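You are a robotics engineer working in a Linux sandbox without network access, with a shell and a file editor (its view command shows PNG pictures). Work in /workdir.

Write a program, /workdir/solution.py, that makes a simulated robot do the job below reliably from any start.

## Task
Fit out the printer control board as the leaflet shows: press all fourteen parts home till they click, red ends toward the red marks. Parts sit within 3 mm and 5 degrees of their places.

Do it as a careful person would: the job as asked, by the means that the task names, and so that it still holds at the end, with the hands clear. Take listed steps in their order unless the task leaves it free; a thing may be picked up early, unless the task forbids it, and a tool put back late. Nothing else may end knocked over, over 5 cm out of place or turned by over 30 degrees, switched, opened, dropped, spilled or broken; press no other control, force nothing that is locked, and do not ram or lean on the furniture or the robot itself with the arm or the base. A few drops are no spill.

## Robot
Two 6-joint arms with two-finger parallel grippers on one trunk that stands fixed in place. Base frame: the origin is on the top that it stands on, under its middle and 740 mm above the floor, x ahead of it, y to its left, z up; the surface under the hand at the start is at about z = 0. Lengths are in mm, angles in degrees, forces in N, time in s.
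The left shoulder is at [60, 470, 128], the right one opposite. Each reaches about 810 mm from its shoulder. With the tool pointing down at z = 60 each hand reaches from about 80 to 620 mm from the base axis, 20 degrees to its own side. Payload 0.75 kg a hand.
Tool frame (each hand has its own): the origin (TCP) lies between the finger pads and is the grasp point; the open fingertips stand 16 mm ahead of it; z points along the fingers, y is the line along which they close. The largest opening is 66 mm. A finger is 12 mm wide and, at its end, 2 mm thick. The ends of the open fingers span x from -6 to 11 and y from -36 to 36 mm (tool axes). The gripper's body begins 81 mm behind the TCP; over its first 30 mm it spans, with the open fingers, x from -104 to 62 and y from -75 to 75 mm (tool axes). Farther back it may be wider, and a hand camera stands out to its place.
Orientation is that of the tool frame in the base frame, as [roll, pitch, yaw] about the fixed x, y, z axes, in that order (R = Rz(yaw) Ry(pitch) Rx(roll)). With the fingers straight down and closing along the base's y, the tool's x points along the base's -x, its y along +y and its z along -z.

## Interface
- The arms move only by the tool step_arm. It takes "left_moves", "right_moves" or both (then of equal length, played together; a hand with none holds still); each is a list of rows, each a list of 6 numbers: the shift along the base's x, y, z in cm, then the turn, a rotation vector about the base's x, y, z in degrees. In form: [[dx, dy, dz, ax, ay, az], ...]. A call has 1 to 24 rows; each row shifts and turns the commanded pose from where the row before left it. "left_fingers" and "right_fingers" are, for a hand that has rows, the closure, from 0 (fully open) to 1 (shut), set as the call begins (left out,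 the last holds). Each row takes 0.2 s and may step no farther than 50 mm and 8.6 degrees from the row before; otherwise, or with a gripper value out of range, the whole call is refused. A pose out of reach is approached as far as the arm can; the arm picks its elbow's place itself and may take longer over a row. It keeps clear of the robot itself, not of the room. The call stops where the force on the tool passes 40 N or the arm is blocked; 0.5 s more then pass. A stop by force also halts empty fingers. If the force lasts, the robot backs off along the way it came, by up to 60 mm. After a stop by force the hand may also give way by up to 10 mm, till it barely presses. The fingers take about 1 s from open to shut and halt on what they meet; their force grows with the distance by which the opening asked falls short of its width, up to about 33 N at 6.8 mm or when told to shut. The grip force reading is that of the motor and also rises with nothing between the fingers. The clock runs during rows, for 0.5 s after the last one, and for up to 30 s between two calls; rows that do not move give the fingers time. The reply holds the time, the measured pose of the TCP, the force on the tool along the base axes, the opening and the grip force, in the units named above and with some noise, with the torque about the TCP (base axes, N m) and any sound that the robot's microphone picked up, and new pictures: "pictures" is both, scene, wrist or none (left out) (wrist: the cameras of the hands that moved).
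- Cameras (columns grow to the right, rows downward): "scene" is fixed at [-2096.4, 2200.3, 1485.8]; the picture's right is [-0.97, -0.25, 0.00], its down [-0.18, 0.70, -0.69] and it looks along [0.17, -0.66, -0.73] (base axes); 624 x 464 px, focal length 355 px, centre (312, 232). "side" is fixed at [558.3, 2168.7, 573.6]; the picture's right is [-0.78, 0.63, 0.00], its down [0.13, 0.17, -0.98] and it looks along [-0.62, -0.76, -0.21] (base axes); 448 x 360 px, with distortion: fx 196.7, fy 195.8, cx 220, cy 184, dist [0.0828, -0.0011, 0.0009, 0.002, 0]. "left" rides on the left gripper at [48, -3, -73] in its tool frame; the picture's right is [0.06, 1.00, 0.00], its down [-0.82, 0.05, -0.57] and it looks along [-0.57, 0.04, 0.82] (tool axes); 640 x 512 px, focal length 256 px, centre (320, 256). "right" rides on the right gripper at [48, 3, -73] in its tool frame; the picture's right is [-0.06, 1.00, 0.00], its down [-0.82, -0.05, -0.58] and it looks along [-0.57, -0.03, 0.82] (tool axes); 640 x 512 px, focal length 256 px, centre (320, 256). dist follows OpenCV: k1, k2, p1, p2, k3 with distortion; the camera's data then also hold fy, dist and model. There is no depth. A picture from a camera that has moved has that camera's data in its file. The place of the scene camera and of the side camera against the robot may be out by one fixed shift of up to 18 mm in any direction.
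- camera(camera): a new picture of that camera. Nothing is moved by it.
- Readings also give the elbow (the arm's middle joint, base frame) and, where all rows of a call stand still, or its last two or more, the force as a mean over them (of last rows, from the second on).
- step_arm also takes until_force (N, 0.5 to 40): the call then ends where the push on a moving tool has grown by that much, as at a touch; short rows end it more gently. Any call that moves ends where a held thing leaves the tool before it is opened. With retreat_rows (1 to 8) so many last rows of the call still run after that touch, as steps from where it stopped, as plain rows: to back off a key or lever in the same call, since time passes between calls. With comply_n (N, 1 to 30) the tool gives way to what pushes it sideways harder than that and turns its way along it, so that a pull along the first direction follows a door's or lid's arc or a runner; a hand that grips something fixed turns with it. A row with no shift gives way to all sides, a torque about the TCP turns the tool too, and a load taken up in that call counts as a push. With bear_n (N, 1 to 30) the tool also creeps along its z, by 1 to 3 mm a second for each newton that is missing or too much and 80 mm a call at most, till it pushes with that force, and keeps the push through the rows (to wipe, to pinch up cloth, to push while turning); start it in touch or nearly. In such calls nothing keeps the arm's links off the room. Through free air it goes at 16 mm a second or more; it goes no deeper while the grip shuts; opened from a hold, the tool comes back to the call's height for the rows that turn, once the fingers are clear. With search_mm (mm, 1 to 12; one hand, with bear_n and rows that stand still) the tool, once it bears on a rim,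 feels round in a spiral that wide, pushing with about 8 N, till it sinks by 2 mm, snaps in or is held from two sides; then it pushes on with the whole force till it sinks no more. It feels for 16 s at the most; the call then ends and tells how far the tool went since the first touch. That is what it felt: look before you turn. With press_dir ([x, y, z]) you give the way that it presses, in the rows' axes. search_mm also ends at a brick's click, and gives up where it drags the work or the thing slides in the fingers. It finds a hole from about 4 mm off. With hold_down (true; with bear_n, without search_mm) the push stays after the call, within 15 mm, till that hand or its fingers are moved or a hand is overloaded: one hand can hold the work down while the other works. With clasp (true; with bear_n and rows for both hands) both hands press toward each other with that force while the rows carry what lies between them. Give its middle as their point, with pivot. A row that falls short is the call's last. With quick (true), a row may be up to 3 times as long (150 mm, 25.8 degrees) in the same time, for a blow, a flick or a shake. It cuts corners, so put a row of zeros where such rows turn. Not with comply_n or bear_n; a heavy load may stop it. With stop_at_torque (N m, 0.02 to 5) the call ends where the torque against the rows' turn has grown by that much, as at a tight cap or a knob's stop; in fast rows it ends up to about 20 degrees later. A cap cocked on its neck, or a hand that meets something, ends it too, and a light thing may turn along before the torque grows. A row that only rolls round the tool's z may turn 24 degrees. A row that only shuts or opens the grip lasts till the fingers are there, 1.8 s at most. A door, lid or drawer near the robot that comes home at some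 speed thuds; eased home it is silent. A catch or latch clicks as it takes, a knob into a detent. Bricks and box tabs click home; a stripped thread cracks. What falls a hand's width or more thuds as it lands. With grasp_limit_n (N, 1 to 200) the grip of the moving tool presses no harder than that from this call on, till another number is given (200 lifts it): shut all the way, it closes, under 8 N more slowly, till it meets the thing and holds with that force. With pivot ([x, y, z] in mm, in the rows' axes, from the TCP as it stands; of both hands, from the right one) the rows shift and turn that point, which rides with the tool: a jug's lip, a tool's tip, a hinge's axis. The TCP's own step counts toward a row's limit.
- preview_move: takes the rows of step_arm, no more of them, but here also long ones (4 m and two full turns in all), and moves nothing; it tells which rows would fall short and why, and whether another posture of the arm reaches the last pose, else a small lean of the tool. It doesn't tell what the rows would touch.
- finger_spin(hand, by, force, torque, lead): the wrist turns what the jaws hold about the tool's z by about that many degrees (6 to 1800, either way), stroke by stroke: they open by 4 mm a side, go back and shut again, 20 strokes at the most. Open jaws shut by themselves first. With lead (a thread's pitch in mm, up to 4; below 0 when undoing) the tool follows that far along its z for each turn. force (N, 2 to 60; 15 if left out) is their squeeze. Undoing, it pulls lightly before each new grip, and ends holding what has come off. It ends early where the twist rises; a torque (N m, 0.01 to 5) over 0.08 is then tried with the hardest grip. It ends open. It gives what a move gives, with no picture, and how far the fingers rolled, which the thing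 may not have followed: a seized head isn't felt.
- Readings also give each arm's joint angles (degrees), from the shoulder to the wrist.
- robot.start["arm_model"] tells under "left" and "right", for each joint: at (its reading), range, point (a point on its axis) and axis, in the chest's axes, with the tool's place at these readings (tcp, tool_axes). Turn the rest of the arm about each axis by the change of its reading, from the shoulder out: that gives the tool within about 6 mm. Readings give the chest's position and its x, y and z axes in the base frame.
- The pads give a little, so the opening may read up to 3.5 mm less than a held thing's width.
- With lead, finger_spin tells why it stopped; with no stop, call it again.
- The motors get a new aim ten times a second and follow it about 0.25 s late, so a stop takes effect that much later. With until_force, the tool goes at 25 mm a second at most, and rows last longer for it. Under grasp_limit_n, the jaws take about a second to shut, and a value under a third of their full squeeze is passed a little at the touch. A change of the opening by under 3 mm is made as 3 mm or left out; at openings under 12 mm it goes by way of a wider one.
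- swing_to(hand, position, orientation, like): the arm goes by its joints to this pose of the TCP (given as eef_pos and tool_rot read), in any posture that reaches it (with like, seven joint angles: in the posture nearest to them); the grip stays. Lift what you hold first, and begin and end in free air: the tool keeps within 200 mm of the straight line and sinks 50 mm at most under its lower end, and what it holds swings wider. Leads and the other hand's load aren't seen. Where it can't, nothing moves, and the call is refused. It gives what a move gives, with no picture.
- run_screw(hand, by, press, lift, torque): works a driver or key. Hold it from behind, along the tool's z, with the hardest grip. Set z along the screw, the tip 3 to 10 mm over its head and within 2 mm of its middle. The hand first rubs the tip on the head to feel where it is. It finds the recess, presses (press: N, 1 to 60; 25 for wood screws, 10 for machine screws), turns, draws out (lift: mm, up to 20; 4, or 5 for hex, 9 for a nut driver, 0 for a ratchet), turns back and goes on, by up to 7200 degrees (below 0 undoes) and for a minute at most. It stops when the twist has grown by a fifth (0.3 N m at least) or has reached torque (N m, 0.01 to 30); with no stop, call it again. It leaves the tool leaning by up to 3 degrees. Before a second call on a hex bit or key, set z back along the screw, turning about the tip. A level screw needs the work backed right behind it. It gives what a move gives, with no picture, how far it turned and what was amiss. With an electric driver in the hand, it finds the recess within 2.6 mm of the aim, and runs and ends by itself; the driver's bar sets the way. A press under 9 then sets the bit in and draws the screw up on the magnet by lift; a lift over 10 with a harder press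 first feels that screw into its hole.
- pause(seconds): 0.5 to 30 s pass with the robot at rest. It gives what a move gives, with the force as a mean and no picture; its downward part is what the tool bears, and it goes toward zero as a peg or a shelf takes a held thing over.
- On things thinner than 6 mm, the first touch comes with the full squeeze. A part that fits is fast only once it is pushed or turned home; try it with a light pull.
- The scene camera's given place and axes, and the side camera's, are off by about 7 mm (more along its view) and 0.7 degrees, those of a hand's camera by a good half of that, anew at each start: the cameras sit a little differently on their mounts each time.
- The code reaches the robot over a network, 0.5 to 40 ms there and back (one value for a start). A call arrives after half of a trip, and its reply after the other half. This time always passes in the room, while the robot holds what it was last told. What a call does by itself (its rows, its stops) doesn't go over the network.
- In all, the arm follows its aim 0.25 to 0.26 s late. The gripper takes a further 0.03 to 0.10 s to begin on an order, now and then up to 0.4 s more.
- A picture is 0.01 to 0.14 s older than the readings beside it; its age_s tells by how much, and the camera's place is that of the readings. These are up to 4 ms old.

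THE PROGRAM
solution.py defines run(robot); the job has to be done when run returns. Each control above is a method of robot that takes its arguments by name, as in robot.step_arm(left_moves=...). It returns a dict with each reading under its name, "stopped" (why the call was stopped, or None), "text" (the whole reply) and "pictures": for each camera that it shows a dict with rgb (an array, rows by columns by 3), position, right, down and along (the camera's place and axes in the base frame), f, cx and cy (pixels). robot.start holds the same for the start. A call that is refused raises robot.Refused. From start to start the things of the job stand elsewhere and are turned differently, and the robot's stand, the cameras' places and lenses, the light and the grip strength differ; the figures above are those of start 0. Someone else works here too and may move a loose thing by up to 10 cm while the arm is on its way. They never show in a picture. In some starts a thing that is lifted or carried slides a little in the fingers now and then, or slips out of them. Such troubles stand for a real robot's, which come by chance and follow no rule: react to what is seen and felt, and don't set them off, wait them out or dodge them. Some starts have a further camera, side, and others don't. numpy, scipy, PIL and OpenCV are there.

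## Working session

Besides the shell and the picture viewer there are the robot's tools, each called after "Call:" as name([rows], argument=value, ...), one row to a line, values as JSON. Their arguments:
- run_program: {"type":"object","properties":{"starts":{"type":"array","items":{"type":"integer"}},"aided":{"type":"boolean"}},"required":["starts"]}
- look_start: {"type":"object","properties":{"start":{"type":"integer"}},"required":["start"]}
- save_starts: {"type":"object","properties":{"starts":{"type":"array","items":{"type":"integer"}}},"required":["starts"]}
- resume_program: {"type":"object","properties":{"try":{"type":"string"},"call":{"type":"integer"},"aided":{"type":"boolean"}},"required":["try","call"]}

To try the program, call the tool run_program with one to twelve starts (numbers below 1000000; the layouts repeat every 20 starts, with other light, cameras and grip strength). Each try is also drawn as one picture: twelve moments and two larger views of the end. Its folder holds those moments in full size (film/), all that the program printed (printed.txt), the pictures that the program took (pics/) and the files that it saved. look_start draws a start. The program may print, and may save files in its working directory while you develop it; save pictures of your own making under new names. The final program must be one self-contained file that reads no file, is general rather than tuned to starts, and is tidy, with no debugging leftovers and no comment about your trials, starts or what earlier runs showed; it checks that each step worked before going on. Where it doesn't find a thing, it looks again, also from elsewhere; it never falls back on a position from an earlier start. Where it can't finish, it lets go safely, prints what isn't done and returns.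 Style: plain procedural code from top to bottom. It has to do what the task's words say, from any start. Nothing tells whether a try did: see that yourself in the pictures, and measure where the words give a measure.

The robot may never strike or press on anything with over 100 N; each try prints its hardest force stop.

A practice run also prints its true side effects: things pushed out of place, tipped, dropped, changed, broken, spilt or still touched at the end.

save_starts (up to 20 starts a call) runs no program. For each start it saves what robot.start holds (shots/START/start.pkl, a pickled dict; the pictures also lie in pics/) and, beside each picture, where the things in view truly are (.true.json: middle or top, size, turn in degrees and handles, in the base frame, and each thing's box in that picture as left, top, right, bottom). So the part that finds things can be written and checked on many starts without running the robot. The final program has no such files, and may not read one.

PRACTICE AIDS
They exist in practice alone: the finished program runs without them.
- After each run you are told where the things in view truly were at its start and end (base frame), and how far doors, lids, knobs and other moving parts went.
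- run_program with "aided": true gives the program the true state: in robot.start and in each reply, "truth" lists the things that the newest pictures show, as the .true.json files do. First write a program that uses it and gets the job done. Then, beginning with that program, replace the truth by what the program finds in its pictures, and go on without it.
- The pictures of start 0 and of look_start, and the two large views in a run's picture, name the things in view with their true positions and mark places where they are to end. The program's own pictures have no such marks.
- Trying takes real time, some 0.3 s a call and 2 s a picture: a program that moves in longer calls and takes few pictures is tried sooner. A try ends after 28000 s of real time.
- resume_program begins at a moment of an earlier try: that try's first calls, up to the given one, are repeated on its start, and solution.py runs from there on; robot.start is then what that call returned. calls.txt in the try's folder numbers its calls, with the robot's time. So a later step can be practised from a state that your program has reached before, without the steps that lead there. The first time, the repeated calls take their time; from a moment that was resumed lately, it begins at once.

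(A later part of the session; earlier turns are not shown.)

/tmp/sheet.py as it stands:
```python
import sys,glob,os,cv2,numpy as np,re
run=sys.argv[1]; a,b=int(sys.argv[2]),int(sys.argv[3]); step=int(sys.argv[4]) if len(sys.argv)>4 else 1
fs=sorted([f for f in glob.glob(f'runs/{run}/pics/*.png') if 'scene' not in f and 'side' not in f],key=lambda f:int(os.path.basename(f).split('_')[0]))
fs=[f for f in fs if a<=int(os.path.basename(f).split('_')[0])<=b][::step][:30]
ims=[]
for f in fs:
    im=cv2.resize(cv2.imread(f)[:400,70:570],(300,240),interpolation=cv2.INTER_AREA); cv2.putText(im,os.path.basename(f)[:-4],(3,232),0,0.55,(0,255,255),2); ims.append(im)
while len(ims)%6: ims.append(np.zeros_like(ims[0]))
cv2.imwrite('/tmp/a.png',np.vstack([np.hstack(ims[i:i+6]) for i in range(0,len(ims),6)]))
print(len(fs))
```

```bash
cd /workdir; cat src/e_arm.py src/f_space.py
```

```text
# Moving an arm.

SIDE = dict(left=1, right=-1)
TOOL = np.array([[0, 0, 1.0], [0, 1, 0], [-1, 0, 0]])
UPPER, OFFSET, FORE, HAND = 300.0, 60.0, 300.0, 199.7
JOINT_ENDS = np.array([170, 68, 174, 170, 121, 170])
REST = [[0.0] * 6]

# For each joint, in degrees and degrees per N m: the half width of its friction band and how that grows with the load,
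# how far the reading droops under the aim, and how far the link sags under the reading.
SLACK = np.array([0.13, 0.57, 0.29, 0.11, 0.21, 0.12])
SLACK_PER_LOAD = np.array([0, 0.08, 0.02, 0, 0, 0])
DROOP = np.array([0, 0.18, 0.095, 0.8, 0.35, 0])
SAG = np.array([0, 0, 0, 0.35, 0.35, 0])


def spin(axis, degrees):
    c, s = np.cos(np.radians(degrees)), np.sin(np.radians(degrees))
    R = np.eye(3)
    a, b = (axis + 1) % 3, (axis + 2) % 3
    R[a, a], R[a, b], R[b, a], R[b, b] = c, -s, s, c
    return R


def linkage(hand, q):
    """Joint places, joint axes and the tool's pose at these joint angles."""
    place, R = np.array([60, 470 * SIDE[hand], 128.0]), np.eye(3)
    places, axes = [], []
    for axis, angle, link in zip((2, 1, 1, 0, 1, 0), q - [0, 0, 90, 0, 0, 0],
                                 ((0, 0, 0), (OFFSET, 0, UPPER), (FORE, 0, 0), (0, 0, 0), (0, 0, 0), (HAND, 0, 0))):
        places.append(place)
        axes.append(R[:, axis])
        R = R @ spin(axis, angle)
        place = place + R @ link
    T = np.eye(4)
    T[:3, :3], T[:3, 3] = R @ TOOL, place
    return np.array(places), np.array(axes), T


def forward(hand, q):
    return linkage(hand, q)[2]


def jacobian(hand, q):
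    """The tool's shift and turn for a degree of each joint."""
    places, axes, T = linkage(hand, q)
    return np.vstack([np.radians(np.cross(axes, T[:3, 3] - places)).T, axes.T])


def backward(hand, T):
    """Joint angles for a tool pose; out of reach, the elbow comes out straight."""
    F = T[:3, :3] @ TOOL.T
    wrist = T[:3, 3] - HAND * F[:, 0] - [60, 470 * SIDE[hand], 128]
    upper, crank = np.hypot(OFFSET, UPPER), np.arctan2(OFFSET, UPPER)
    bend = np.arccos(np.clip((wrist @ wrist - upper ** 2 - FORE ** 2) / (2 * upper * FORE), -1, 1))
    lean = np.arctan2(np.hypot(*wrist[:2]), wrist[2]) - np.arctan2(FORE * np.sin(bend), upper + FORE * np.cos(bend))
    q = np.degrees([np.arctan2(wrist[1], wrist[0]), lean - crank, bend + crank])
    W = (spin(2, q[0]) @ spin(1, q[1] + q[2] - 90)).T @ F
    return np.r_[q, np.degrees([np.arctan2(W[1, 0], -W[2, 0]), np.arccos(np.clip(W[0, 0], -1, 1)), np.arctan2(W[0, 1], W[0, 2])])]


def weights(hand, q):
    """Torque of the arm's own weight on each joint, in N m."""
    places, axes, _ = linkage(hand, q)
    masses = ((1, 0.8, (places[1] + places[2]) / 2), (2, 0.75, (places[2] + places[3]) / 2 + 30 * axes[3]), (5, 0.85, places[4] + 90 * axes[5]))
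    return sum(mass * 9.81e-3 * (np.arange(6) <= last) * ((at - places)[:, 0] * axes[:, 1] - (at - places)[:, 1] * axes[:, 0])
               for last, mass, at in masses)


def true_pose(arm, q=None):
    q = arm['q'] if q is None else q
    return forward(arm['hand'], q + arm['zero'] + arm['sag'] * weights(arm['hand'], q)) @ arm['tool']


def readings_for(arm, T):
    q = backward(arm['hand'], T @ inv(arm['tool'])) - arm['zero']
    return q - arm['sag'] * weights(arm['hand'], q)


def take_readings(arm, reply):
    hand = arm['hand']
    T = frame(reply[hand + '_eef_pos'])
    T[:3, :3] = Rotation.from_euler('xyz', reply[hand + '_tool_rot'], degrees=True).as_matrix()
    arm.update(q=backward(hand, T), read=T, gap=reply[hand + '_finger_gap'], force=np.array(reply[hand + '_ft_force']), reply=reply)


def friction(arm, q):
    """The middle of the band of aims within which the joints stay at these readings, and its half width."""
    load = weights(arm['hand'], q)
    return q - arm['droop'] * load, arm['slack'] + SLACK_PER_LOAD * abs(load)


def aim_rates(arm):
    """How the joints' aims change with a shift of the commanded pose in the base frame and a turn of it in its own."""
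    rates = inv(jacobian(arm['hand'], backward(arm['hand'], arm['aim'])))
    return np.c_[rates[:, :3], rates[:, 3:] @ arm['aim'][:3, :3]]


def reset_aim(arm):
    """At the start and after a stop, the commanded pose is the one that holds the arm where it is."""
    arm['aim'] = forward(arm['hand'], 0.2 * arm['q'] + 0.8 * friction(arm, arm['q'])[0])
    spread = 0.25 * inv(aim_rates(arm))
    arm['doubt'][:6] = arm['doubt'][:, :6] = 0
    arm['doubt'][:6, :6] = spread @ spread.T


def learn_aim(arm, side, known):
    """Corrects the commanded pose, the slack and the droop from the joints that are known to lie at one side of their band."""
    centre, slack = friction(arm, arm['q'])
    miss = (centre + slack * side - backward(arm['hand'], arm['aim']))[known]
    H = np.c_[aim_rates(arm), -np.diag(side), np.diag(weights(arm['hand'], arm['q']))][known]
    doubt, noise = arm['doubt'] + np.diag([0.15] * 3 + [0.03] * 3 + [0] * 12) ** 2, 0.17 ** 2 * np.eye(len(miss))
    if miss @ np.linalg.solve(H @ doubt @ H.T + noise, miss) > 40:
        doubt = doubt + np.diag([10] * 3 + [1.5] * 3 + [0] * 12) ** 2
    gain = doubt @ H.T @ inv(H @ doubt @ H.T + noise)
    x = gain @ miss
    arm.update(aim=frame(x[:3]) @ arm['aim'] @ frame(turn=x[3:6]), slack=arm['slack'] + x[6:12], droop=arm['droop'] + x[12:],
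               doubt=doubt - gain @ H @ doubt)


def rows_through(arm, aims):
    """Rows that take the commanded pose through these joint angles."""
    rows, last = [], arm['aim']
    for aim in aims:
        T = forward(arm['hand'], aim)
        row = np.r_[(T[:3, 3] - last[:3, 3]) / 10, twist(T @ inv(last))[3:]]
        count = int(max(norm(row[:3]) / 4.8, norm(row[3:]) / 8)) + 1
        rows += [(row / count).tolist()] * count
        last = T
    return rows


def play(arm, rows, picture=False, **options):
    """Runs any number of rows and keeps track of the readings and the commanded pose. Tells whether they all ran without a stop."""
    for first in range(0, len(rows), 24):
        try:
            reply = arm['robot'].step_arm(**{arm['hand'] + '_moves': rows[first:first + 24]}, **options,
                                          pictures='wrist' if picture and first + 24 >= len(rows) else 'none')
        except arm['robot'].Refused as refusal:
            print('A move was refused:', refusal)
            return False
        for row in np.array(rows[first:first + 24]):
            arm['aim'] = frame(arm['aim'][:3, 3] + 10 * row[:3], row[3:]) @ frame(-arm['aim'][:3, 3]) @ arm['aim']
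        arm['clicks'] += 'heard' in reply['text'] and 'snap' in reply['text']
        for each in arm['both']:
            take_readings(each, reply)
        if reply['stopped'] or 'out of reach' in reply['text']:
            for each in arm['both'] if reply['stopped'] else [arm]:
                reset_aim(each)
            return False
    return True


def drive(arm, path, picture=False, rest=1, free=True, **options):
    """Follows joint readings, aiming past each joint's friction in the way it turns. Tells whether it got through."""
    start = last = arm['q']
    centre, slack = friction(arm, start)
    lead = backward(arm['hand'], arm['aim']) - centre
    side = before = np.clip(lead / slack, -1, 1)
    stuck = np.clip(lead - slack * side, -0.5, 0.5) * (len(path) == 1)
    aims, run = [], np.zeros(6)
    for q in path:
        side = np.clip(side + (q - last) / 0.04, -1, 1)
        run = np.clip(run + q - last, -0.5, 0.5)
        centre, slack = friction(arm, q)
        aims.append(centre + slack * side + stuck * (side == before))
        last = q
    if not play(arm, rows_through(arm, aims) + REST * rest, picture, **options):
        return False
    known = (abs(side) == 1) & ((run * side > 0.4) | ((arm['q'] - start) * side > 0.2) & (len(path) < 8))
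    if free and known.any():
        learn_aim(arm, side, known)
    return True


def line(arm, start, end, step):
    """Joint readings along a straight way between two true poses."""
    turn = twist(end @ inv(start))[3:]
    count = int(max(norm(end[:3, 3] - start[:3, 3]) / step, norm(turn) / 6)) + 1
    path = []
    for share in np.arange(1, count + 1) / count:
        T = frame(turn=share * turn) @ start
        T[:3, 3] = start[:3, 3] + share * (end[:3, 3] - start[:3, 3])
        path.append(readings_for(arm, T))
    return path


def arc(start, end):
    """Joint readings evenly spaced between two sets of them."""
    count = int(np.max(abs(end - start) / [3, 3, 4, 6, 6, 7])) + 1
    return [start + (end - start) * k / count for k in range(1, count + 1)]


def settle(arm, T, within, tries, point=(0, 0, 16), free=True):
    """Corrects the pose in small steps, mostly by the wrist, till a point of the tool is that close, across and in height.
    Tells whether it moved without a stop."""
    for _ in range(tries):
        now = true_pose(arm)
        miss = np.r_[apply(T, point) - apply(now, point), twist(T @ inv(now))[3:]]
        if norm(miss[:2]) < within[0] and abs(miss[2]) < within[1] and norm(miss[3:]) < 1.2:
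            break
        J = jacobian(arm['hand'], arm['q'])
        J[:3] += np.radians(np.cross(J[3:].T, now[:3, :3] @ point)).T
        scale = np.array([1 / within[0], 1 / within[0], 1 / within[1], 0.6, 0.6, 0.6])
        best = None
        for joints in ((3, 4, 5), (0, 4, 5), (0, 1, 4, 5), (0, 1, 3, 4, 5), (0, 1, 2, 3, 4, 5)):
            A = (J * scale[:, None])[:, joints]
            step = np.linalg.lstsq(A, miss * scale, rcond=None)[0]
            cost = norm(A @ step - miss * scale) + 0.5 * (1 in joints) + 0.3 * (2 in joints) + 0.1 * (0 in joints)
            if best is None or cost < best[0]:
                best = cost, np.bincount(joints, step, 6)
        if not drive(arm, [arm['q'] + best[1]], free=free):
            return False
    return True


# Keeping clear of things.

TIP = np.array([3.3, 0, 16])


def lattice(low, high, step):
    """Points on the faces of a box."""
    axes = [np.linspace(a, b, int((b - a) / step) + 2) for a, b in zip(low, high)]
    points = np.stack(np.meshgrid(*axes), -1).reshape(-1, 3)
    return points[((points == low) | (points == high)).any(1)]


BODY = np.vstack([lattice((-28, -75, -100), (16, 75, -70), 16), lattice((-105, -22, -128), (-60, 22, -78), 16),
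                  lattice((-127, -22, -140), (-112, 22, -112), 16), lattice((38, -7, -92), (62, 7, -68), 13),
                  lattice((-35, -35, -235), (35, 35, -110), 36)])
FINGER = np.vstack([[(x, y, 16 - d) for d in (0, 3, 6, 10, 14, 19, 25, 32, 40, 50)
                     for x in np.linspace(-1.6 - 0.38 * d, 8.3 + 0.194 * d, 4) for y in (0.105 * d, 1.5 + 0.44 * d)],
                    lattice((-26, 6, -60), (29, 29, -43), 14)])


def finger_points(gap):
    return np.vstack([(FINGER + (0, gap / 2, 0)) * (1, s, 1) for s in (-1, 1)])


def bounds(solids, T):
    """The boxes round some solids, each as the inverse of its middle's pose and its half sizes."""
    return [(inv(T @ frame((s[0].min(0) + s[0].max(0)) / 2)), np.ptp(s[0], axis=0) / 2) for s in solids]


def part_bounds(kind, T):
    size = np.array(KINDS[kind]['size'])
    return [(inv(T @ frame((0, 0, size[2] / 2))), size / 2)]


def obstacles(job, but=None):
    """Boxes round the board, the fixtures, the mast and the parts."""
    boxes = bounds([s for s in BOARD if np.ptp(s[0][:, 2]) > 1] + FIXTURES, job['board']) + bounds([PLATE], raised(job['board'], -2.6))
    boxes += bounds(MAST, np.eye(4))
    for kind, T in job['seated'].values():
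        boxes += bounds(KINDS[kind]['solids'], job['board'] @ T)
    for part in job['loose']:
        if part is not but:
            boxes += part_bounds(part['kind'], part['pose'])
    return np.array([b[0] for b in boxes]), np.array([b[1] for b in boxes])


def floor_of(job):
    return job['board'][2, 3] - BOARD_HEIGHT


def ground_under(job, points):
    """The height of the level surface under each point."""
    places, heights = apply(inv(job['board']), points)[:, :2], np.full(len(points), -BOARD_HEIGHT * 1.0)
    for corners, _, _ in MATS + [PLATE] + BOARD[:2]:
        heights[((places > corners[:, :2].min(0)) & (places < corners[:, :2].max(0))).all(1)] = corners[:, 2].max()
    return job['board'][2, 3] + heights


def grounded(job, kind, T):
    """The part's pose at the height where it touches the surface under it, and how far it may lean there."""
    corners = outline_of(kind, T)
    ground = ground_under(job, corners)
    if np.ptp(ground) > 4:
        ground = np.full(len(corners), np.median(ground))
    return raised(T, -(corners[:, 2] - ground).min() - np.ptp(ground) / 3), 1 + 2.5 * np.ptp(ground)


def distances(boxes, points):
    """How far each point is from the nearest box."""
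    poses, halves = boxes
    low, high = points.min(0), points.max(0)
    centres = -np.einsum('bji,bj->bi', poses[:, :3, :3], poses[:, :3, 3])
    near = norm(centres - np.clip(centres, low, high), axis=1) < norm(halves, axis=1) + 30
    if not near.any():
        return np.full(len(points), 30.0)
    beyond = abs(points @ poses[near, :3, :3].transpose(0, 2, 1) + poses[near, None, :3, 3]) - halves[near, None]
    return np.minimum((norm(np.maximum(beyond, 0), axis=2) + np.minimum(beyond.max(2), 0)).min(0), 30)


def from_leaflet(job, points):
    """How far each point is in front of the plane that the leaflet leans in."""
    x, _, z = apply(inv(job['board']), points).T
    return 0.81 * (job['leaflet'] - x) + 0.59 * (z + BOARD_HEIGHT)


def room(job, boxes, T, gap):
    """The least room round the fingers, and round the rest of the hand."""
    tips, body = apply(T, finger_points(gap)), apply(T, BODY)
    body_room = min(distances(boxes, body).min(), from_leaflet(job, body).min(), body[:, 2].min() - floor_of(job) - 3)
    low = body[body[:, 2] < floor_of(job) + 40]
    if len(low):
        body_room = min(body_room, np.maximum(on_map(job['free'], low), low[:, 2] - floor_of(job) - 25).min())
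    return distances(boxes, tips).min(), body_room


def strain(job, arm, q):
    """Grows as a joint nears the end of its range, the elbow the wall on the right, or the forearm the mast;
    over 1 the pose is not to be used."""
    _, _, elbow, _, wrist, _ = linkage(arm['hand'], q)[0]
    forearm = np.linspace(elbow, wrist, 12)
    from_mast = norm(forearm - np.clip(forearm, MAST[1][0].min(0), MAST[1][0].max(0)), axis=1).min()
    return max((50 - q[2]) / 22, (q[1] - 55) / 11, (q[4] - 105) / 15, (25 - q[4]) / 15, (abs(q[5]) - 150) / 16, (abs(q[3]) - 120) / 40,
               (q[2] - 150) / 15, (abs(q[0]) - 100) / 20, (job['board'][1, 3] - 630 - elbow[1]) / 40, (62 - from_mast) / 32, 0)


def drawn_in(arm, T):
    """The pose, shifted toward the shoulder as far as the arm's reach asks."""
    wrist = T[:3, 3] - HAND * T[:3, 2] - [60, 470 * SIDE[arm['hand']], 128]
    over = 1 - np.sqrt(max(590 ** 2 - wrist[2] ** 2, 1)) / norm(wrist[:2])
    return frame((*(-max(over, 0) * wrist[:2]), 0)) @ T


def travel(job, arm, T, picture=False, **options):
    """Takes the hand up, across and down to a pose, above everything on the table."""
    boxes, now = obstacles(job), true_pose(arm)
    outline = np.vstack([finger_points(66), BODY])
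    best = None
    for height in (85, 115, 150, 200):
        a, b = (drawn_in(arm, raised(P, max(0, floor_of(job) + height - apply(P, outline)[:, 2].min()))) for P in (now, T))
        across = arc(readings_for(arm, a), readings_for(arm, b))
        points = np.vstack([apply(true_pose(arm, q), outline[::3]) for q in across])
        margin = min(distances(boxes, points[points[:, 0] < 120]).min() if points[:, 0].min() < 120 else 30,
                     from_leaflet(job, points).min(), points[:, 2].min() - floor_of(job) - 55)
        if best is None or margin > best[0] + 2:
            best = margin, line(arm, now, a, 14) + across + line(arm, b, T, 14)
        if margin > 20:
            break
    return drive(arm, np.clip(best[1], -JOINT_ENDS, JOINT_ENDS), picture, 3 if picture else 1, **options)


def downward(place, yaw, tilt=0, roll=0):
    """A tool pose with its fingers down and its fingertips at a place."""
    return frame(place, (0, 0, yaw)) @ frame(turn=(0, 180 + tilt, 0)) @ frame(turn=(roll, 0, 0)) @ frame(-TIP)


def park(job, arm):
    home = downward((215, 400 * SIDE[arm['hand']], 220), 0)
    if norm(true_pose(arm)[:3, 3] - home[:3, 3]) > 60:
        travel(job, arm, home)


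def take_turn(job, arm):
    """Gets the other arm out of this one's way."""
    job['active'] = arm
    for other in arm['both']:
        if other is not arm:
            park(job, other)


# A map of the table, in cells.

CELL, MAP_CORNER, MAP_SHAPE = 2.0, np.array([-100.0, -600.0]), (400, 600)
MAP_PLACES = np.moveaxis(np.indices(MAP_SHAPE), 0, -1) * CELL + MAP_CORNER


def on_map(table, points):
    cells = np.clip(np.round((points[..., :2] - MAP_CORNER) / CELL), 0, np.array(MAP_SHAPE) - 1).astype(int)
    return table[cells[..., 0], cells[..., 1]]
```

```bash
cd /workdir; cat src/i_plan.py src/j_hand.py
```

```text
# Choosing grips.

def socket_poses(index):
    """A part's poses in the board's frame when it is home in this socket."""
    kind, mouth, turn = SOCKETS[index]
    turns = {'display': [0], 'processor': [0], 'driver': [0], 'knob': range(0, 360, 60)}.get(kind, [0, 180])
    return [frame(mouth, (0, 0, turn + more)) @ frame((0, 0, -KINDS[kind]['depth'])) for more in turns]


def grasps_of(kind, T):
    """Ways to hold a part that rests in this pose: the tool's pose on the part, the width there, and a cost.
    A driver is held by its heat sink from the top, and by its circuit board from any other side."""
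    size, up = KINDS[kind]['size'], T[2, :3]
    thin, bottom = abs(up) @ size < 8, outline_of(kind, T)[:, 2].min()
    grips = [(downward(point, 90 * (axis == 0) + turn), width, 0.4 * rank, firm)
             for rank, (axis, width, point, firm) in enumerate(KINDS[kind]['grips'])
             for turn in (range(0, 360, 15) if kind == 'knob' else (0, 180))]
    leans = [0, 8, -8, 16, -16, 24, -24, 32, -32]
    if up[2] < 0.5:
        leans += [36, -44, -47, -50, -53, -56, -59]
        grips += [(frame((0, 0, size[2] / 2), np.roll((0, 90 * way, 0), 2 * (abs(up[1]) > 0.5))) @ downward((0, 0, 0), turn), size[2], 3, False)
                  for way in (-1, 1) for turn in (0, 90, 180, 270)]
    if up[2] < 0.5 and kind == 'driver':
        grips += [(downward((0, 0, 9) - 4 * up, turn), size[turn % 180 == 0], 1, False) for turn in (0, 90, 180, 270)]
    grasps = []
    for G, width, cost, firm in grips:
        if abs(up @ G[:3, 1]) > 0.3 or (cost == 3 and abs(G[2, 1]) < 0.5):
            continue
        level = np.degrees(np.arctan2(up @ G[:3, 0], -up @ G[:3, 2]))
        for lean in leans:
            for roll in (0, 6, -6) if abs(lean) < 20 else (0,):
                hand = T @ G @ frame(TIP, (0, lean - level, 0)) @ frame(turn=(roll, 0, 0)) @ frame(-TIP)
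                if kind == 'driver' and firm:
                    if hand[:3, 2] @ T[:3, 2] > -0.57:
                        continue
                    hand = frame(T[:3, 2] * min(abs(lean), 28) / 12) @ hand
                height = apply(hand, finger_points(width))[:, 2].min() - bottom
                hand = raised(hand, -height if thin else max(2 - height, 0))
                if apply(hand, BODY)[:, 2].min() > bottom + 6:
                    grasps.append(dict(grip=inv(T) @ hand, square=G, width=width, firm=firm and not roll, thin=thin,
                                       by_edge=kind in ('display', 'processor'), cost=cost + (min(abs(lean), 36) / 25) ** 2 + abs(roll) / 3))
    return grasps


def effort(job, arm, boxes, T, gaps, least=-1.5):
    """What it costs to have the hand in this pose, with the best of these openings; None where it cannot be with the least room asked."""
    q = readings_for(arm, T)
    stretch = max(strain(job, arm, q), strain(job, arm, readings_for(arm, raised(T, 30))))
    if stretch > 1:
        return None
    for gap in gaps:
        tips, body = room(job, boxes, T, gap)
        if body < 4:
            return None
        if tips > 2.5:
            break
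    if tips < least:
        return None
    return 2.5 * stretch ** 2 + max(2.5 - tips, 0) * 0.8 + max(14 - body, 0) * 0.2 + (gaps[0] - gap) * 0.1 + (q[5] / 200) ** 2, gap


def pick_options(job, boxes, T, grasps):
    """The grasps with which an arm can take a part from this pose. A grip on a module's thin edge needs room to go down fully."""
    options = []
    for grasp in grasps:
        for arm in [grasp['arm']] if 'arm' in grasp else job['arms']:
            found = effort(job, arm, boxes, T @ grasp['grip'], [min(grasp['width'] + more, 66) for more in (15, 10, 6)])
            if found:
                cramped = grasp['by_edge'] and found[1] < grasp['width'] + 8
                options.append(dict(grasp, arm=arm, gap=found[1], cost=grasp['cost'] + found[0] + 3 * cramped))
    return options


def socket_options(job, boxes, index, grasps):
    """The grasps with which an arm can press a part home."""
    options = []
    for grasp in grasps:
        slant = 12 * max(grasp['grip'][2, 2] + 0.82, 0)
        if not grasp['firm'] or slant > 1.7:
            continue
        for arm in [grasp['arm']] if 'arm' in grasp else job['arms']:
            ways = [dict(grasp, arm=arm, index=index, home=home, cost=grasp['cost'] + found[0] + slant) for home in socket_poses(index)
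                    for found in [effort(job, arm, boxes, job['board'] @ home @ grasp['grip'], [grasp['width'] + 5], 0.7)] if found]
            options += sorted(ways, key=lambda way: way['cost'])[:1]
    return sorted(options, key=lambda option: option['cost'])


def free_spots(job, boxes, clear_of):
    """Plain places near the board to set a part down on, with room round them and away from these places; the best first."""
    x, y, _ = apply(inv(job['board']), SPOTS).T
    spots = SPOTS[(x < job['leaflet'] - 50) & (abs(y) < 235) & (on_map(job['free'], SPOTS) > 20)] * (1, 1, 0) + (0, 0, floor_of(job) + 1)
    spots = np.array([spot for spot in spots if distances(boxes, spot[None] + (0, 0, 8))[0] > 29
                      and np.ptp(ground_under(job, spot + lattice((-18, -18, 0), (18, 18, 0), 18))) == 0]).reshape(-1, 3)
    merit = np.minimum(on_map(job['free'], spots), 40) - norm(spots[:, :2] - (170, 0), axis=1) / 6
    chosen = []
    for spot in spots[np.argsort(-merit)]:
        if all(norm(spot - other) > 28 for other in chosen) and all(norm(spot - place) > 130 for place in clear_of):
            chosen.append(spot)
    return chosen[:16]


def levelled(kind, T, side):
    """A part's pose turned level in its present rest, or else so far over that it drops the rest of the way with this side up."""
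    ups = [frame(turn=way * np.array(rest))[2, :3] for rest, _ in RESTS[kind] for way in (1, -1)]
    up = max(ups, key=lambda up: up @ T[2, :3]) + 5 * side
    return frame(turn=Rotation.align_vectors([(0, 0, 1)], [T[:3, :3] @ up])[0].as_rotvec(degrees=True)) @ T


def sides_to_raise(T):
    """The sides of a part that are to come up next: a wide face where it stands on its head, or else its top."""
    return np.array([(0, 1, 0), (0, -1, 0)] if T[2, 2] < -0.5 else [(0, 0, 1)])


def coming_from(side, grasps):
    return [grasp for grasp in grasps if grasp['grip'][:3, 2] @ side < -0.57]


def plan(job, part, clear_of, variety):
    """The next move for a part: a grasp, and its home or else a better place on the table to take it from.
    A part that is to be cleared away from some places does not go home yet."""
    kind, boxes = part['kind'], obstacles(job, part)
    index = next(index for index in open_sockets(job) if SOCKETS[index][0] == kind)
    grasps = [dict(grasp, cost=grasp['cost'] + variety * job['chance'].uniform(0, 0.6)) for grasp in grasps_of(kind, part['pose'])]
    picks = sorted(pick_options(job, boxes, part['pose'], grasps), key=lambda option: option['cost'])
    best = None if clear_of else next(iter(socket_options(job, boxes, index, picks)), None)
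    if not picks or (best and best['cost'] < picks[0]['cost'] + 4.5):
        return best
    sides = sides_to_raise(part['pose']) if kind == 'driver' or part['pose'][2, 2] < -0.5 else []
    side = next((side for option in picks for side in sides if coming_from(side, [option])), np.zeros(3))
    level = levelled(kind, part['pose'], side)
    later = grasps_of(kind, level)
    wanted = socket_options(job, boxes, index, later)[:8] or coming_from(sides_to_raise(level)[0], later)
    for spot in free_spots(job, boxes, clear_of):
        for yaw in range(0, 360, 20):
            T = grounded(job, kind, frame(spot, (0, 0, yaw)) @ frame(-middle(kind, level)) @ level)[0]
            onward = min([option['cost'] for option in pick_options(job, boxes, T, wanted)], default=30)
            for option in (coming_from(side, picks) or picks)[:24]:
                if best and option['cost'] + onward + 3 > best['cost']:
                    break
                found = effort(job, option['arm'], boxes, T @ option['grip'], [option['width'] + 8])
                if found and onward < 30 and (not best or option['cost'] + found[0] + onward + 3 < best['cost']):
                    best = dict(option, place=T, cost=option['cost'] + found[0] + onward + 3)
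    return best


# Watching a held part.

TURNS = np.r_[-40:-10:5, -10:11:2, 15:41:5]
SLIDES = np.array([(0.27 * a - 0.45 * b, 0, 0.135 * a + 0.89 * b) for a in range(-30, 31) for b in range(-8, 9)])


def edge_field(shot):
    """The picture's edges as vectors at twice their angle, each scaled by the strongest edge close to it."""
    tone = cv2.GaussianBlur(np.log(shot['rgb'] + 20), (0, 0), 0.9)
    gx, gy = cv2.Sobel(tone, -1, 1, 0) / 8, cv2.Sobel(tone, -1, 0, 1) / 8
    strength = np.sqrt((gx * gx + gy * gy).sum(2)) + 1e-6
    field = np.dstack([(gx * gx - gy * gy).sum(2), 2 * (gx * gy).sum(2)])
    return field / (strength * (cv2.dilate(strength, np.ones((5, 5))) + 0.06))[..., None]


def marks_on(shot, solids, T, scenery):
    """Points on a body that the picture shows, in the body's frame, and the edge field there."""
    own, front = (render(bodies, shot['lens'], (0, 0, *shot['hidden'].shape[::-1]), 1, shot['up'])[0] for bodies in ([(solids, T)], scenery))
    own = np.where(own > 0, own, cv2.dilate(own, np.ones((5, 5))))
    v, u = np.random.default_rng(0).permutation(np.argwhere(own > cv2.dilate(front, np.ones((5, 5)))))[:1200].T
    rays = np.c_[(np.c_[u, v] + 0.5 - shot['lens'][1:]) / shot['lens'][0], np.ones(len(u))]
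    return apply(inv(T), rays / own[v, u][:, None]), edge_field(shot)[v, u]


def slides_since(arm, held, shot):
    """The likeliest plain slide of the part since its marks were taken, and the likeliest with any turn: its new pose, the turn and the match."""
    (points, vectors), field, C = held['marks'], edge_field(shot), inv(arm['mount'])
    found = []
    for turn in TURNS:
        T = frame(TIP, (0, turn, 0)) @ frame(-TIP) @ held['pose']
        places = (apply(C @ T, points) + (SLIDES @ C[:3, :3].T)[:, None]).astype('f')
        seen = sample(field, project(shot['lens'], places) - 0.5).reshape(len(SLIDES), -1)
        lengths = norm(SLIDES, axis=1)
        matches = seen @ vectors.ravel() / (norm(seen, axis=1) * norm(vectors) + 1) - 0.008 * lengths - 0.025 * (lengths > 0.4)
        found.append(dict(pose=frame(SLIDES[matches.argmax()]) @ T, turn=turn, match=matches.max() - 0.004 * abs(turn)))
    return found[TURNS.tolist().index(0)], max(found, key=lambda slide: slide['match'])


def watch_held(job, arm, held, shot):
    """Follows the held part's pose in the hand, and notes how well it fits and whether it has turned there."""
    kind, tool, C = held['kind'], true_pose(arm, shot['q']), inv(arm['mount'])
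    scenery = [(fingers(shot['gap'] + 0.8), C)] + [(KINDS[part['kind']]['solids'], inv(shot['pose']) @ part['pose']) for part in job['loose']]
    bare = dict(shot, hidden=grow(cover_of(shot, [(knuckles(shot['gap']), C)]), 3))
    if kind == 'relay':
        bare['rgb'] = cv2.morphologyEx(shot['rgb'], cv2.MORPH_OPEN, np.ones((5, 5)))

    def fitted(pose):
        return fit_part(bare, kind, tool @ pose, scenery, loosely(pose, apply(inv(pose), TIP), (0.8, 0.4, 0.6), (0.6, 0.3, 0.6)), (4, 3, 2))

    if len(held['marks'][0]) > 600:
        slide, turning = slides_since(arm, held, shot)
        if turning['match'] - slide['match'] + 0.3 * (fitted(turning['pose'])[1] - fitted(slide['pose'])[1]) > (0.015 if held['pressed'] else 0.06):
            slide = turning
        if slide['match'] > 0.36:
            held.update(pose=slide['pose'], turned=held['turned'] or abs(slide['turn']) > 3)
        else:
            held['fit'] = 0
    T, edges, _ = fitted(held['pose'])
    if edges > max(held['fit'], 0.44):
        held.update(pose=inv(tool) @ T, fit=edges)
    held['marks'] = marks_on(shot, KINDS[kind]['solids'], C @ held['pose'], scenery)


# Taking, carrying and setting down.

def opening(arm, gap):
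    return {arm['hand'] + '_fingers': float(np.clip(1 - gap / 66, 0, 1))}


def shift_by(arm, T, step=4, **options):
    return drive(arm, line(arm, true_pose(arm), T, step), **options)


def let_go(arm, gap):
    play(arm, REST * 2, **opening(arm, gap))
    shift_by(arm, raised(true_pose(arm), 28), 6, picture=True, rest=3)


def holding(arm, held):
    return abs(arm['gap'] - held['width'] + 1.5) < 2.3


def pick(job, part, option, trusting):
    """Takes hold of a part; fingers that catch on an edge under a thin part are eased over it. Gives what is held, or None."""
    arm, kind, T = option['arm'], part['kind'], part['pose']
    take_turn(job, arm)
    above = outline_of(kind, T)[:, 2].max() + 9 - apply(T @ option['grip'], finger_points(option['gap']))[:, 2].min()
    if not travel(job, arm, raised(T @ option['grip'], above), picture=True, **opening(arm, option['gap'])):
        return None
    shot, lean = take_shot(arm), grounded(job, kind, T)[1]
    view = judge(weigh_colours(shot, floor_of(job), [(board_solids(job), inv(shot['pose']) @ job['board'])]), kind, T, lean)
    if view and view['rating'] > 4.5:
        T = blend([(T, on_table(kind, T, (1, 1, 0.6), (1, 1, 2))), (view['pose'], view['doubt'])])
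    elif not trusting and fit_part(shot, kind, T, [], on_table(kind, T, (1, 1, 0.6), (1, 1, 2)), (4, 3, 2))[1] < 0.3:
        return None
    goal = T @ option['grip']
    hover = raised(goal, 2.5 * option['thin'])
    if (settle(arm, raised(goal, above), (1.5, 4), 3) and shift_by(arm, hover) and settle(arm, hover, (1.1, 1.2), 3, TIP)
            and (not option['thin'] or shift_by(arm, raised(goal, -2), 1.5, free=False))
            and (not option['by_edge'] or trusting or true_pose(arm)[2, 3] < goal[2, 3] + 2.8)):
        play(arm, REST * 2, picture=True, **opening(arm, 0))
        if option['thin'] and arm['gap'] > option['width'] + 0.5:
            shift_by(arm, raised(true_pose(arm), 1), picture=True, rest=3, free=False)
        pose, G = inv(true_pose(arm)) @ T, option['square']
        at = apply(pose @ G, TIP)
        square = Rotation.align_vectors([(0, 1, 0)], [(pose @ G)[:3, 1]])[0].as_rotvec(degrees=True)
        held = dict(kind=kind, width=option['width'], thin=option['thin'], pose=frame(at * (1, 0, 1), square) @ frame(-at) @ pose,
                    marks=[[]], fit=0, turned=False, pressed=False)
        if holding(arm, held):
            forget(job, part)
            watch_held(job, arm, held, take_shot(arm))
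            if not held['fit']:
                carry(job, arm, held, raised(T, 25))
            return held
    let_go(arm, option['gap'])
    return None


def carry(job, arm, held, place):
    """Takes the held part to a pose and looks at it there. Gives the picture, or None where it did not get there in the grip."""
    for _ in range(3):
        arrived = travel(job, arm, place @ inv(held['pose']), picture=True)
        if not holding(arm, held):
            return None
        if arrived:
            shot = take_shot(arm)
            watch_held(job, arm, held, shot)
            return shot
    return None


def set_down(job, arm, held, place):
    """Sets the held part down on the table in this pose and lists it there. Where it has left the hand, the table is due for a new survey."""
    if arm['gap'] > 2.5:
        carry(job, arm, held, raised(place, 20))
    goal = place @ inv(held['pose'])
    if arm['gap'] > 2.5 and shift_by(arm, raised(goal, 3)) and settle(arm, raised(goal, 3), (2, 1.5), 2):
        shift_by(arm, raised(goal, -2), 1.5, free=False)
    if arm['gap'] > 2.5:
        let_go(arm, arm['gap'] + 10)
        job['loose'].append(dict(kind=held['kind'], pose=place, trust=20))
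    else:
        job['looked'][:] = 0


# Pressing parts home.

def board_from_here(job, shot, others):
    """The board's pose as this picture shows it."""
    seen, edges, _ = fit_pose(shot, board_solids(job), inv(shot['pose']) @ job['board'], [1.5, 1.5, 1.5, 0.4, 0.4, 0.4], (6, 4, 3, 2), others)
    return shot['pose'] @ seen if edges > 0.25 else job['board']


def bear_down(arm, **options):
    """Pushes straight down, aiming against the way that the soft joints give. A stop at the lightest touch then takes the push off."""
    J = jacobian(arm['hand'], arm['q'])[:3]
    give = J @ ((DROOP + SAG) * J[2]) * (0.25, 0.25, 1)
    pushing = play(arm, REST * 6, press_dir=(-give / norm(give)).tolist(), **options)
    for _ in range(3):
        pushing = pushing and play(arm, [[0, 0, -0.15, 0, 0, 0]] * 10, until_force=0.5)


def lower_into(arm, held, place):
    """Brings the pins down on the mouth of the socket, keeping them over it. Tells whether it moved without a stop."""
    goal, depth, pins = place @ inv(held['pose']), KINDS[held['kind']]['depth'], held['pose'][:3, 3]
    return (shift_by(arm, raised(goal, depth + 3), 2) and settle(arm, raised(goal, depth + 3), (0.5, 1.5), 5, pins)
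            and shift_by(arm, raised(goal, depth - 2.5), 1.5, free=False) and settle(arm, raised(goal, depth - 2.5), (0.6, 30), 2, pins, False))


def in_socket(arm, held, place):
    off = twist(inv(place) @ true_pose(arm) @ held['pose'])
    return holding(arm, held) and off[2] < KINDS[held['kind']]['depth'] - 2.5 and norm(off[:2]) < 3 and norm(off[3:]) < 9


def press_again(arm, held, place):
    """Lets a part straighten in its socket, takes a new grip on it there and pushes harder."""
    play(arm, REST * 2, **opening(arm, held['width'] + 5))
    settle(arm, raised(place, 1) @ inv(held['pose']), (0.7, 1), 3, TIP)
    play(arm, REST * 2, **opening(arm, 0))
    if holding(arm, held):
        bear_down(arm, bear_n=28)


def straighten(arm, held, place):
    """Turns a part on blades back square, where the push has left it askew in the play of its socket.
    Only half of a tilt is taken back, since the rest lies between the part and the pads."""
    now = true_pose(arm) @ held['pose']
    askew = twist(inv(place) @ now)[3:]
    if norm(askew) > 2:
        settle(arm, now @ frame(turn=-askew * (0.55, 0.55, 1)) @ inv(held['pose']), (1.5, 1), 2, held['pose'][:3, 3], False)


def press_home(job, arm, held, home, tries):
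    """Brings the held part over its socket and presses it in. Tells whether it clicked."""
    kind, clicks = held['kind'], arm['clicks']
    for attempt in range(tries, tries + (1 if held['thin'] else 4)):
        shot = carry(job, arm, held, raised(job['board'] @ home, KINDS[kind]['depth'] + 9))
        if not shot or ((held['turned'] or not held['fit']) and tries < 4):
            return False
        place = board_from_here(job, shot, [(KINDS[kind]['solids'], inv(arm['mount']) @ held['pose'])]) @ home
        if not effort(job, arm, obstacles(job), place @ inv(held['pose']), [held['width'] + 1], 0):
            return False
        held['pressed'] = True
        if lower_into(arm, held, place):
            bear_down(arm, bear_n=24, search_mm=2 if held['thin'] and attempt % 3 < 2 else 3)
        if arm['clicks'] == clicks and in_socket(arm, held, place):
            bear_down(arm, bear_n=26)
        if arm['clicks'] == clicks and in_socket(arm, held, place):
            watch_held(job, arm, held, take_shot(arm))
        for _ in range(2):
            if arm['clicks'] == clicks and in_socket(arm, held, place):
                press_again(arm, held, place)
        if arm['clicks'] > clicks:
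            if kind in ('relay', 'red fuse', 'yellow fuse'):
                straighten(arm, held, place)
            let_go(arm, held['width'] + 6)
            return True
    return False
```

View /workdir/runs/037_start225/film.png

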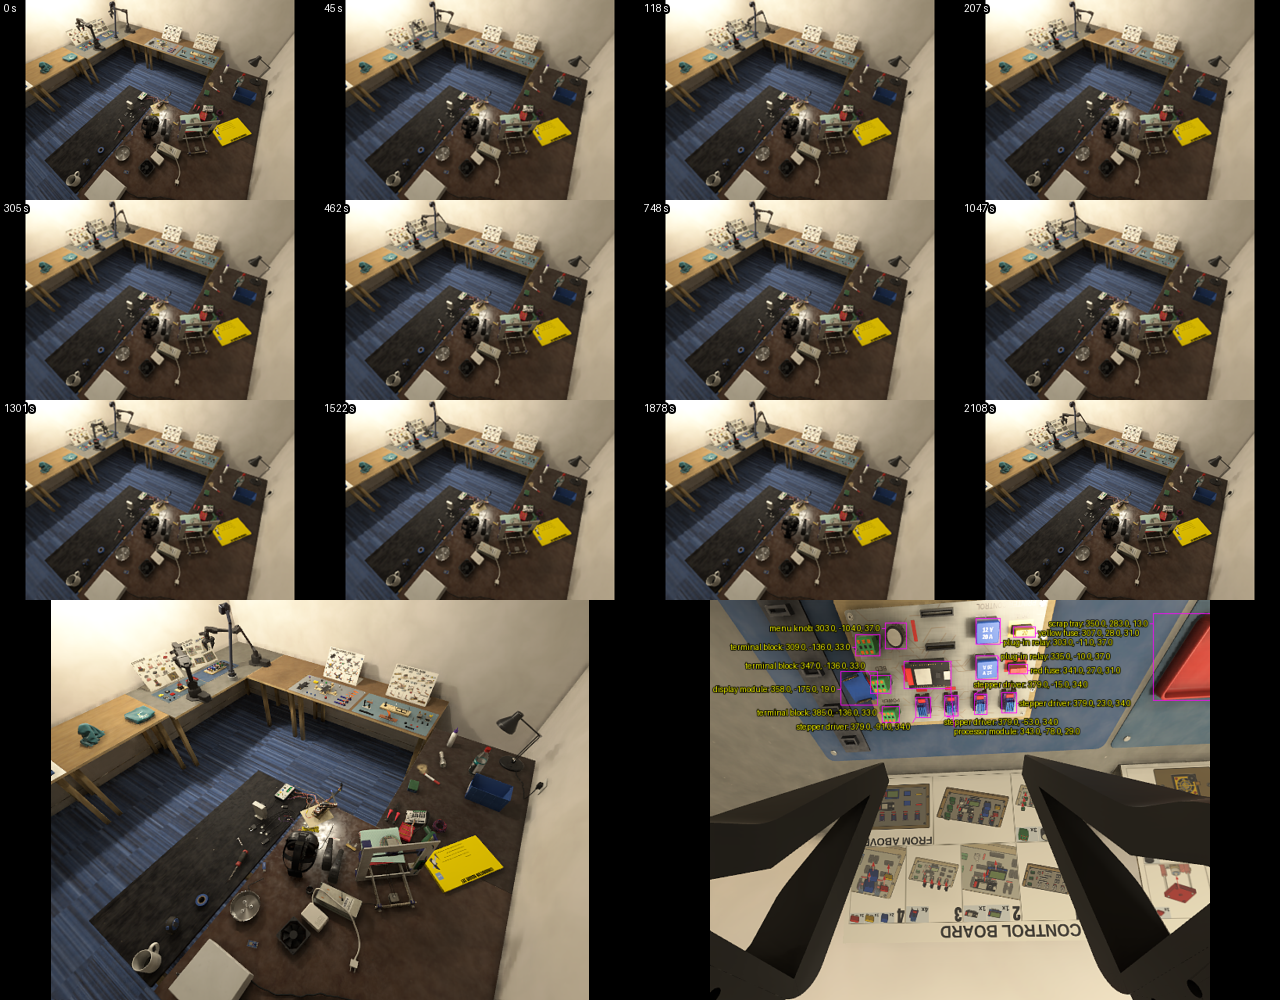

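```bash
cd /workdir; python3 /tmp/sheet.py 037_start225 160 226; sed -n 140,200p runs/037_start225/calls.txt | cut -c1-170
```

```text
29
140 928.0 s step_arm
141 932.3 s step_arm
142 944.4 s step_arm
143 955.6 s step_arm
144 959.6 s step_arm
145 970.8 s step_arm
146 974.4 s step_arm
147 977.5 s step_arm
148 982.2 s step_arm
149 992.4 s step_arm
150 993.2 s step_arm
151 995.0 s step_arm
152 996.6 s step_arm
153 1002.0 s step_arm
154 1005.0 s step_arm
155 1007.7 s step_arm
156 1009.3 s step_arm
157 1010.2 s step_arm
158 1011.1 s step_arm
159 1014.5 s step_arm
160 1015.6 s step_arm
161 1017.8 s step_arm
162 1021.3 s step_arm
163 1026.7 s step_arm
164 1028.2 s step_arm
165 1035.5 s step_arm
166 1037.5 s step_arm
167 1039.2 s step_arm
168 1040.7 s step_arm
169 1044.7 s step_arm
170 1047.5 s step_arm
171 1048.4 s step_arm
172 1049.9 s step_arm
173 1058.9 s step_arm
174 1060.1 s step_arm
175 1062.2 s step_arm
176 1067.0 s step_arm
177 1071.4 s step_arm
178 1076.5 s step_arm
179 1078.5 s step_arm
180 1079.6 s step_arm
181 1085.0 s step_arm
182 1086.1 s step_arm
183 1088.5 s step_arm
184 1089.6 s step_arm
185 1090.5 s step_arm
186 1091.4 s step_arm
187 1092.3 s step_arm
188 1093.3 s step_arm
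189 1094.6 s step_arm
190 1105.0 s step_arm
191 1106.1 s step_arm
192 1108.2 s step_arm
193 1113.4 s step_arm
194 1118.2 s step_arm
195 1124.4 s step_arm
196 1126.4 s step_arm
197 1127.8 s step_arm
198 1133.3 s step_arm
199 1138.6 s step_arm
200 1140.3 s step_arm
```

View /tmp/a.png

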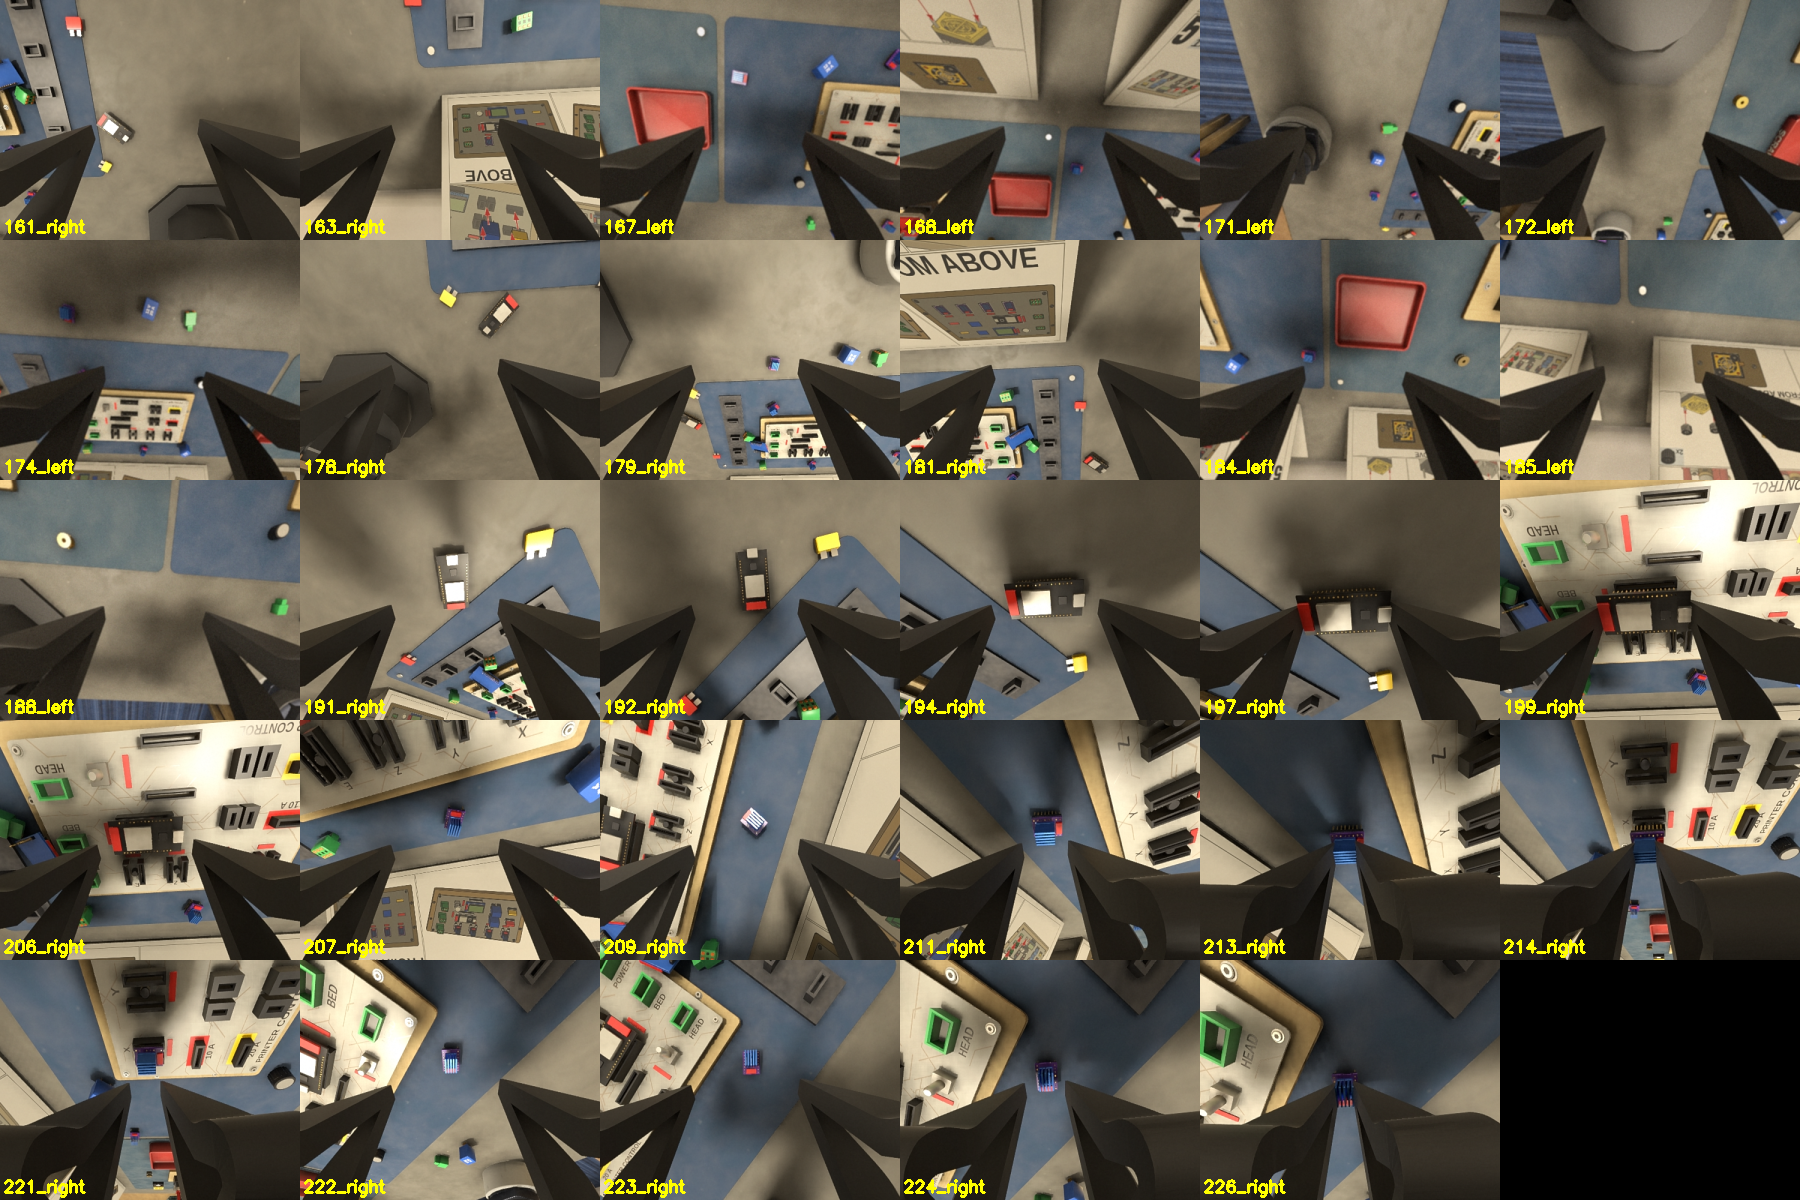

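```bash
cd /workdir; python3 /tmp/sheet.py 037_start225 41 108
```

```text
27
```

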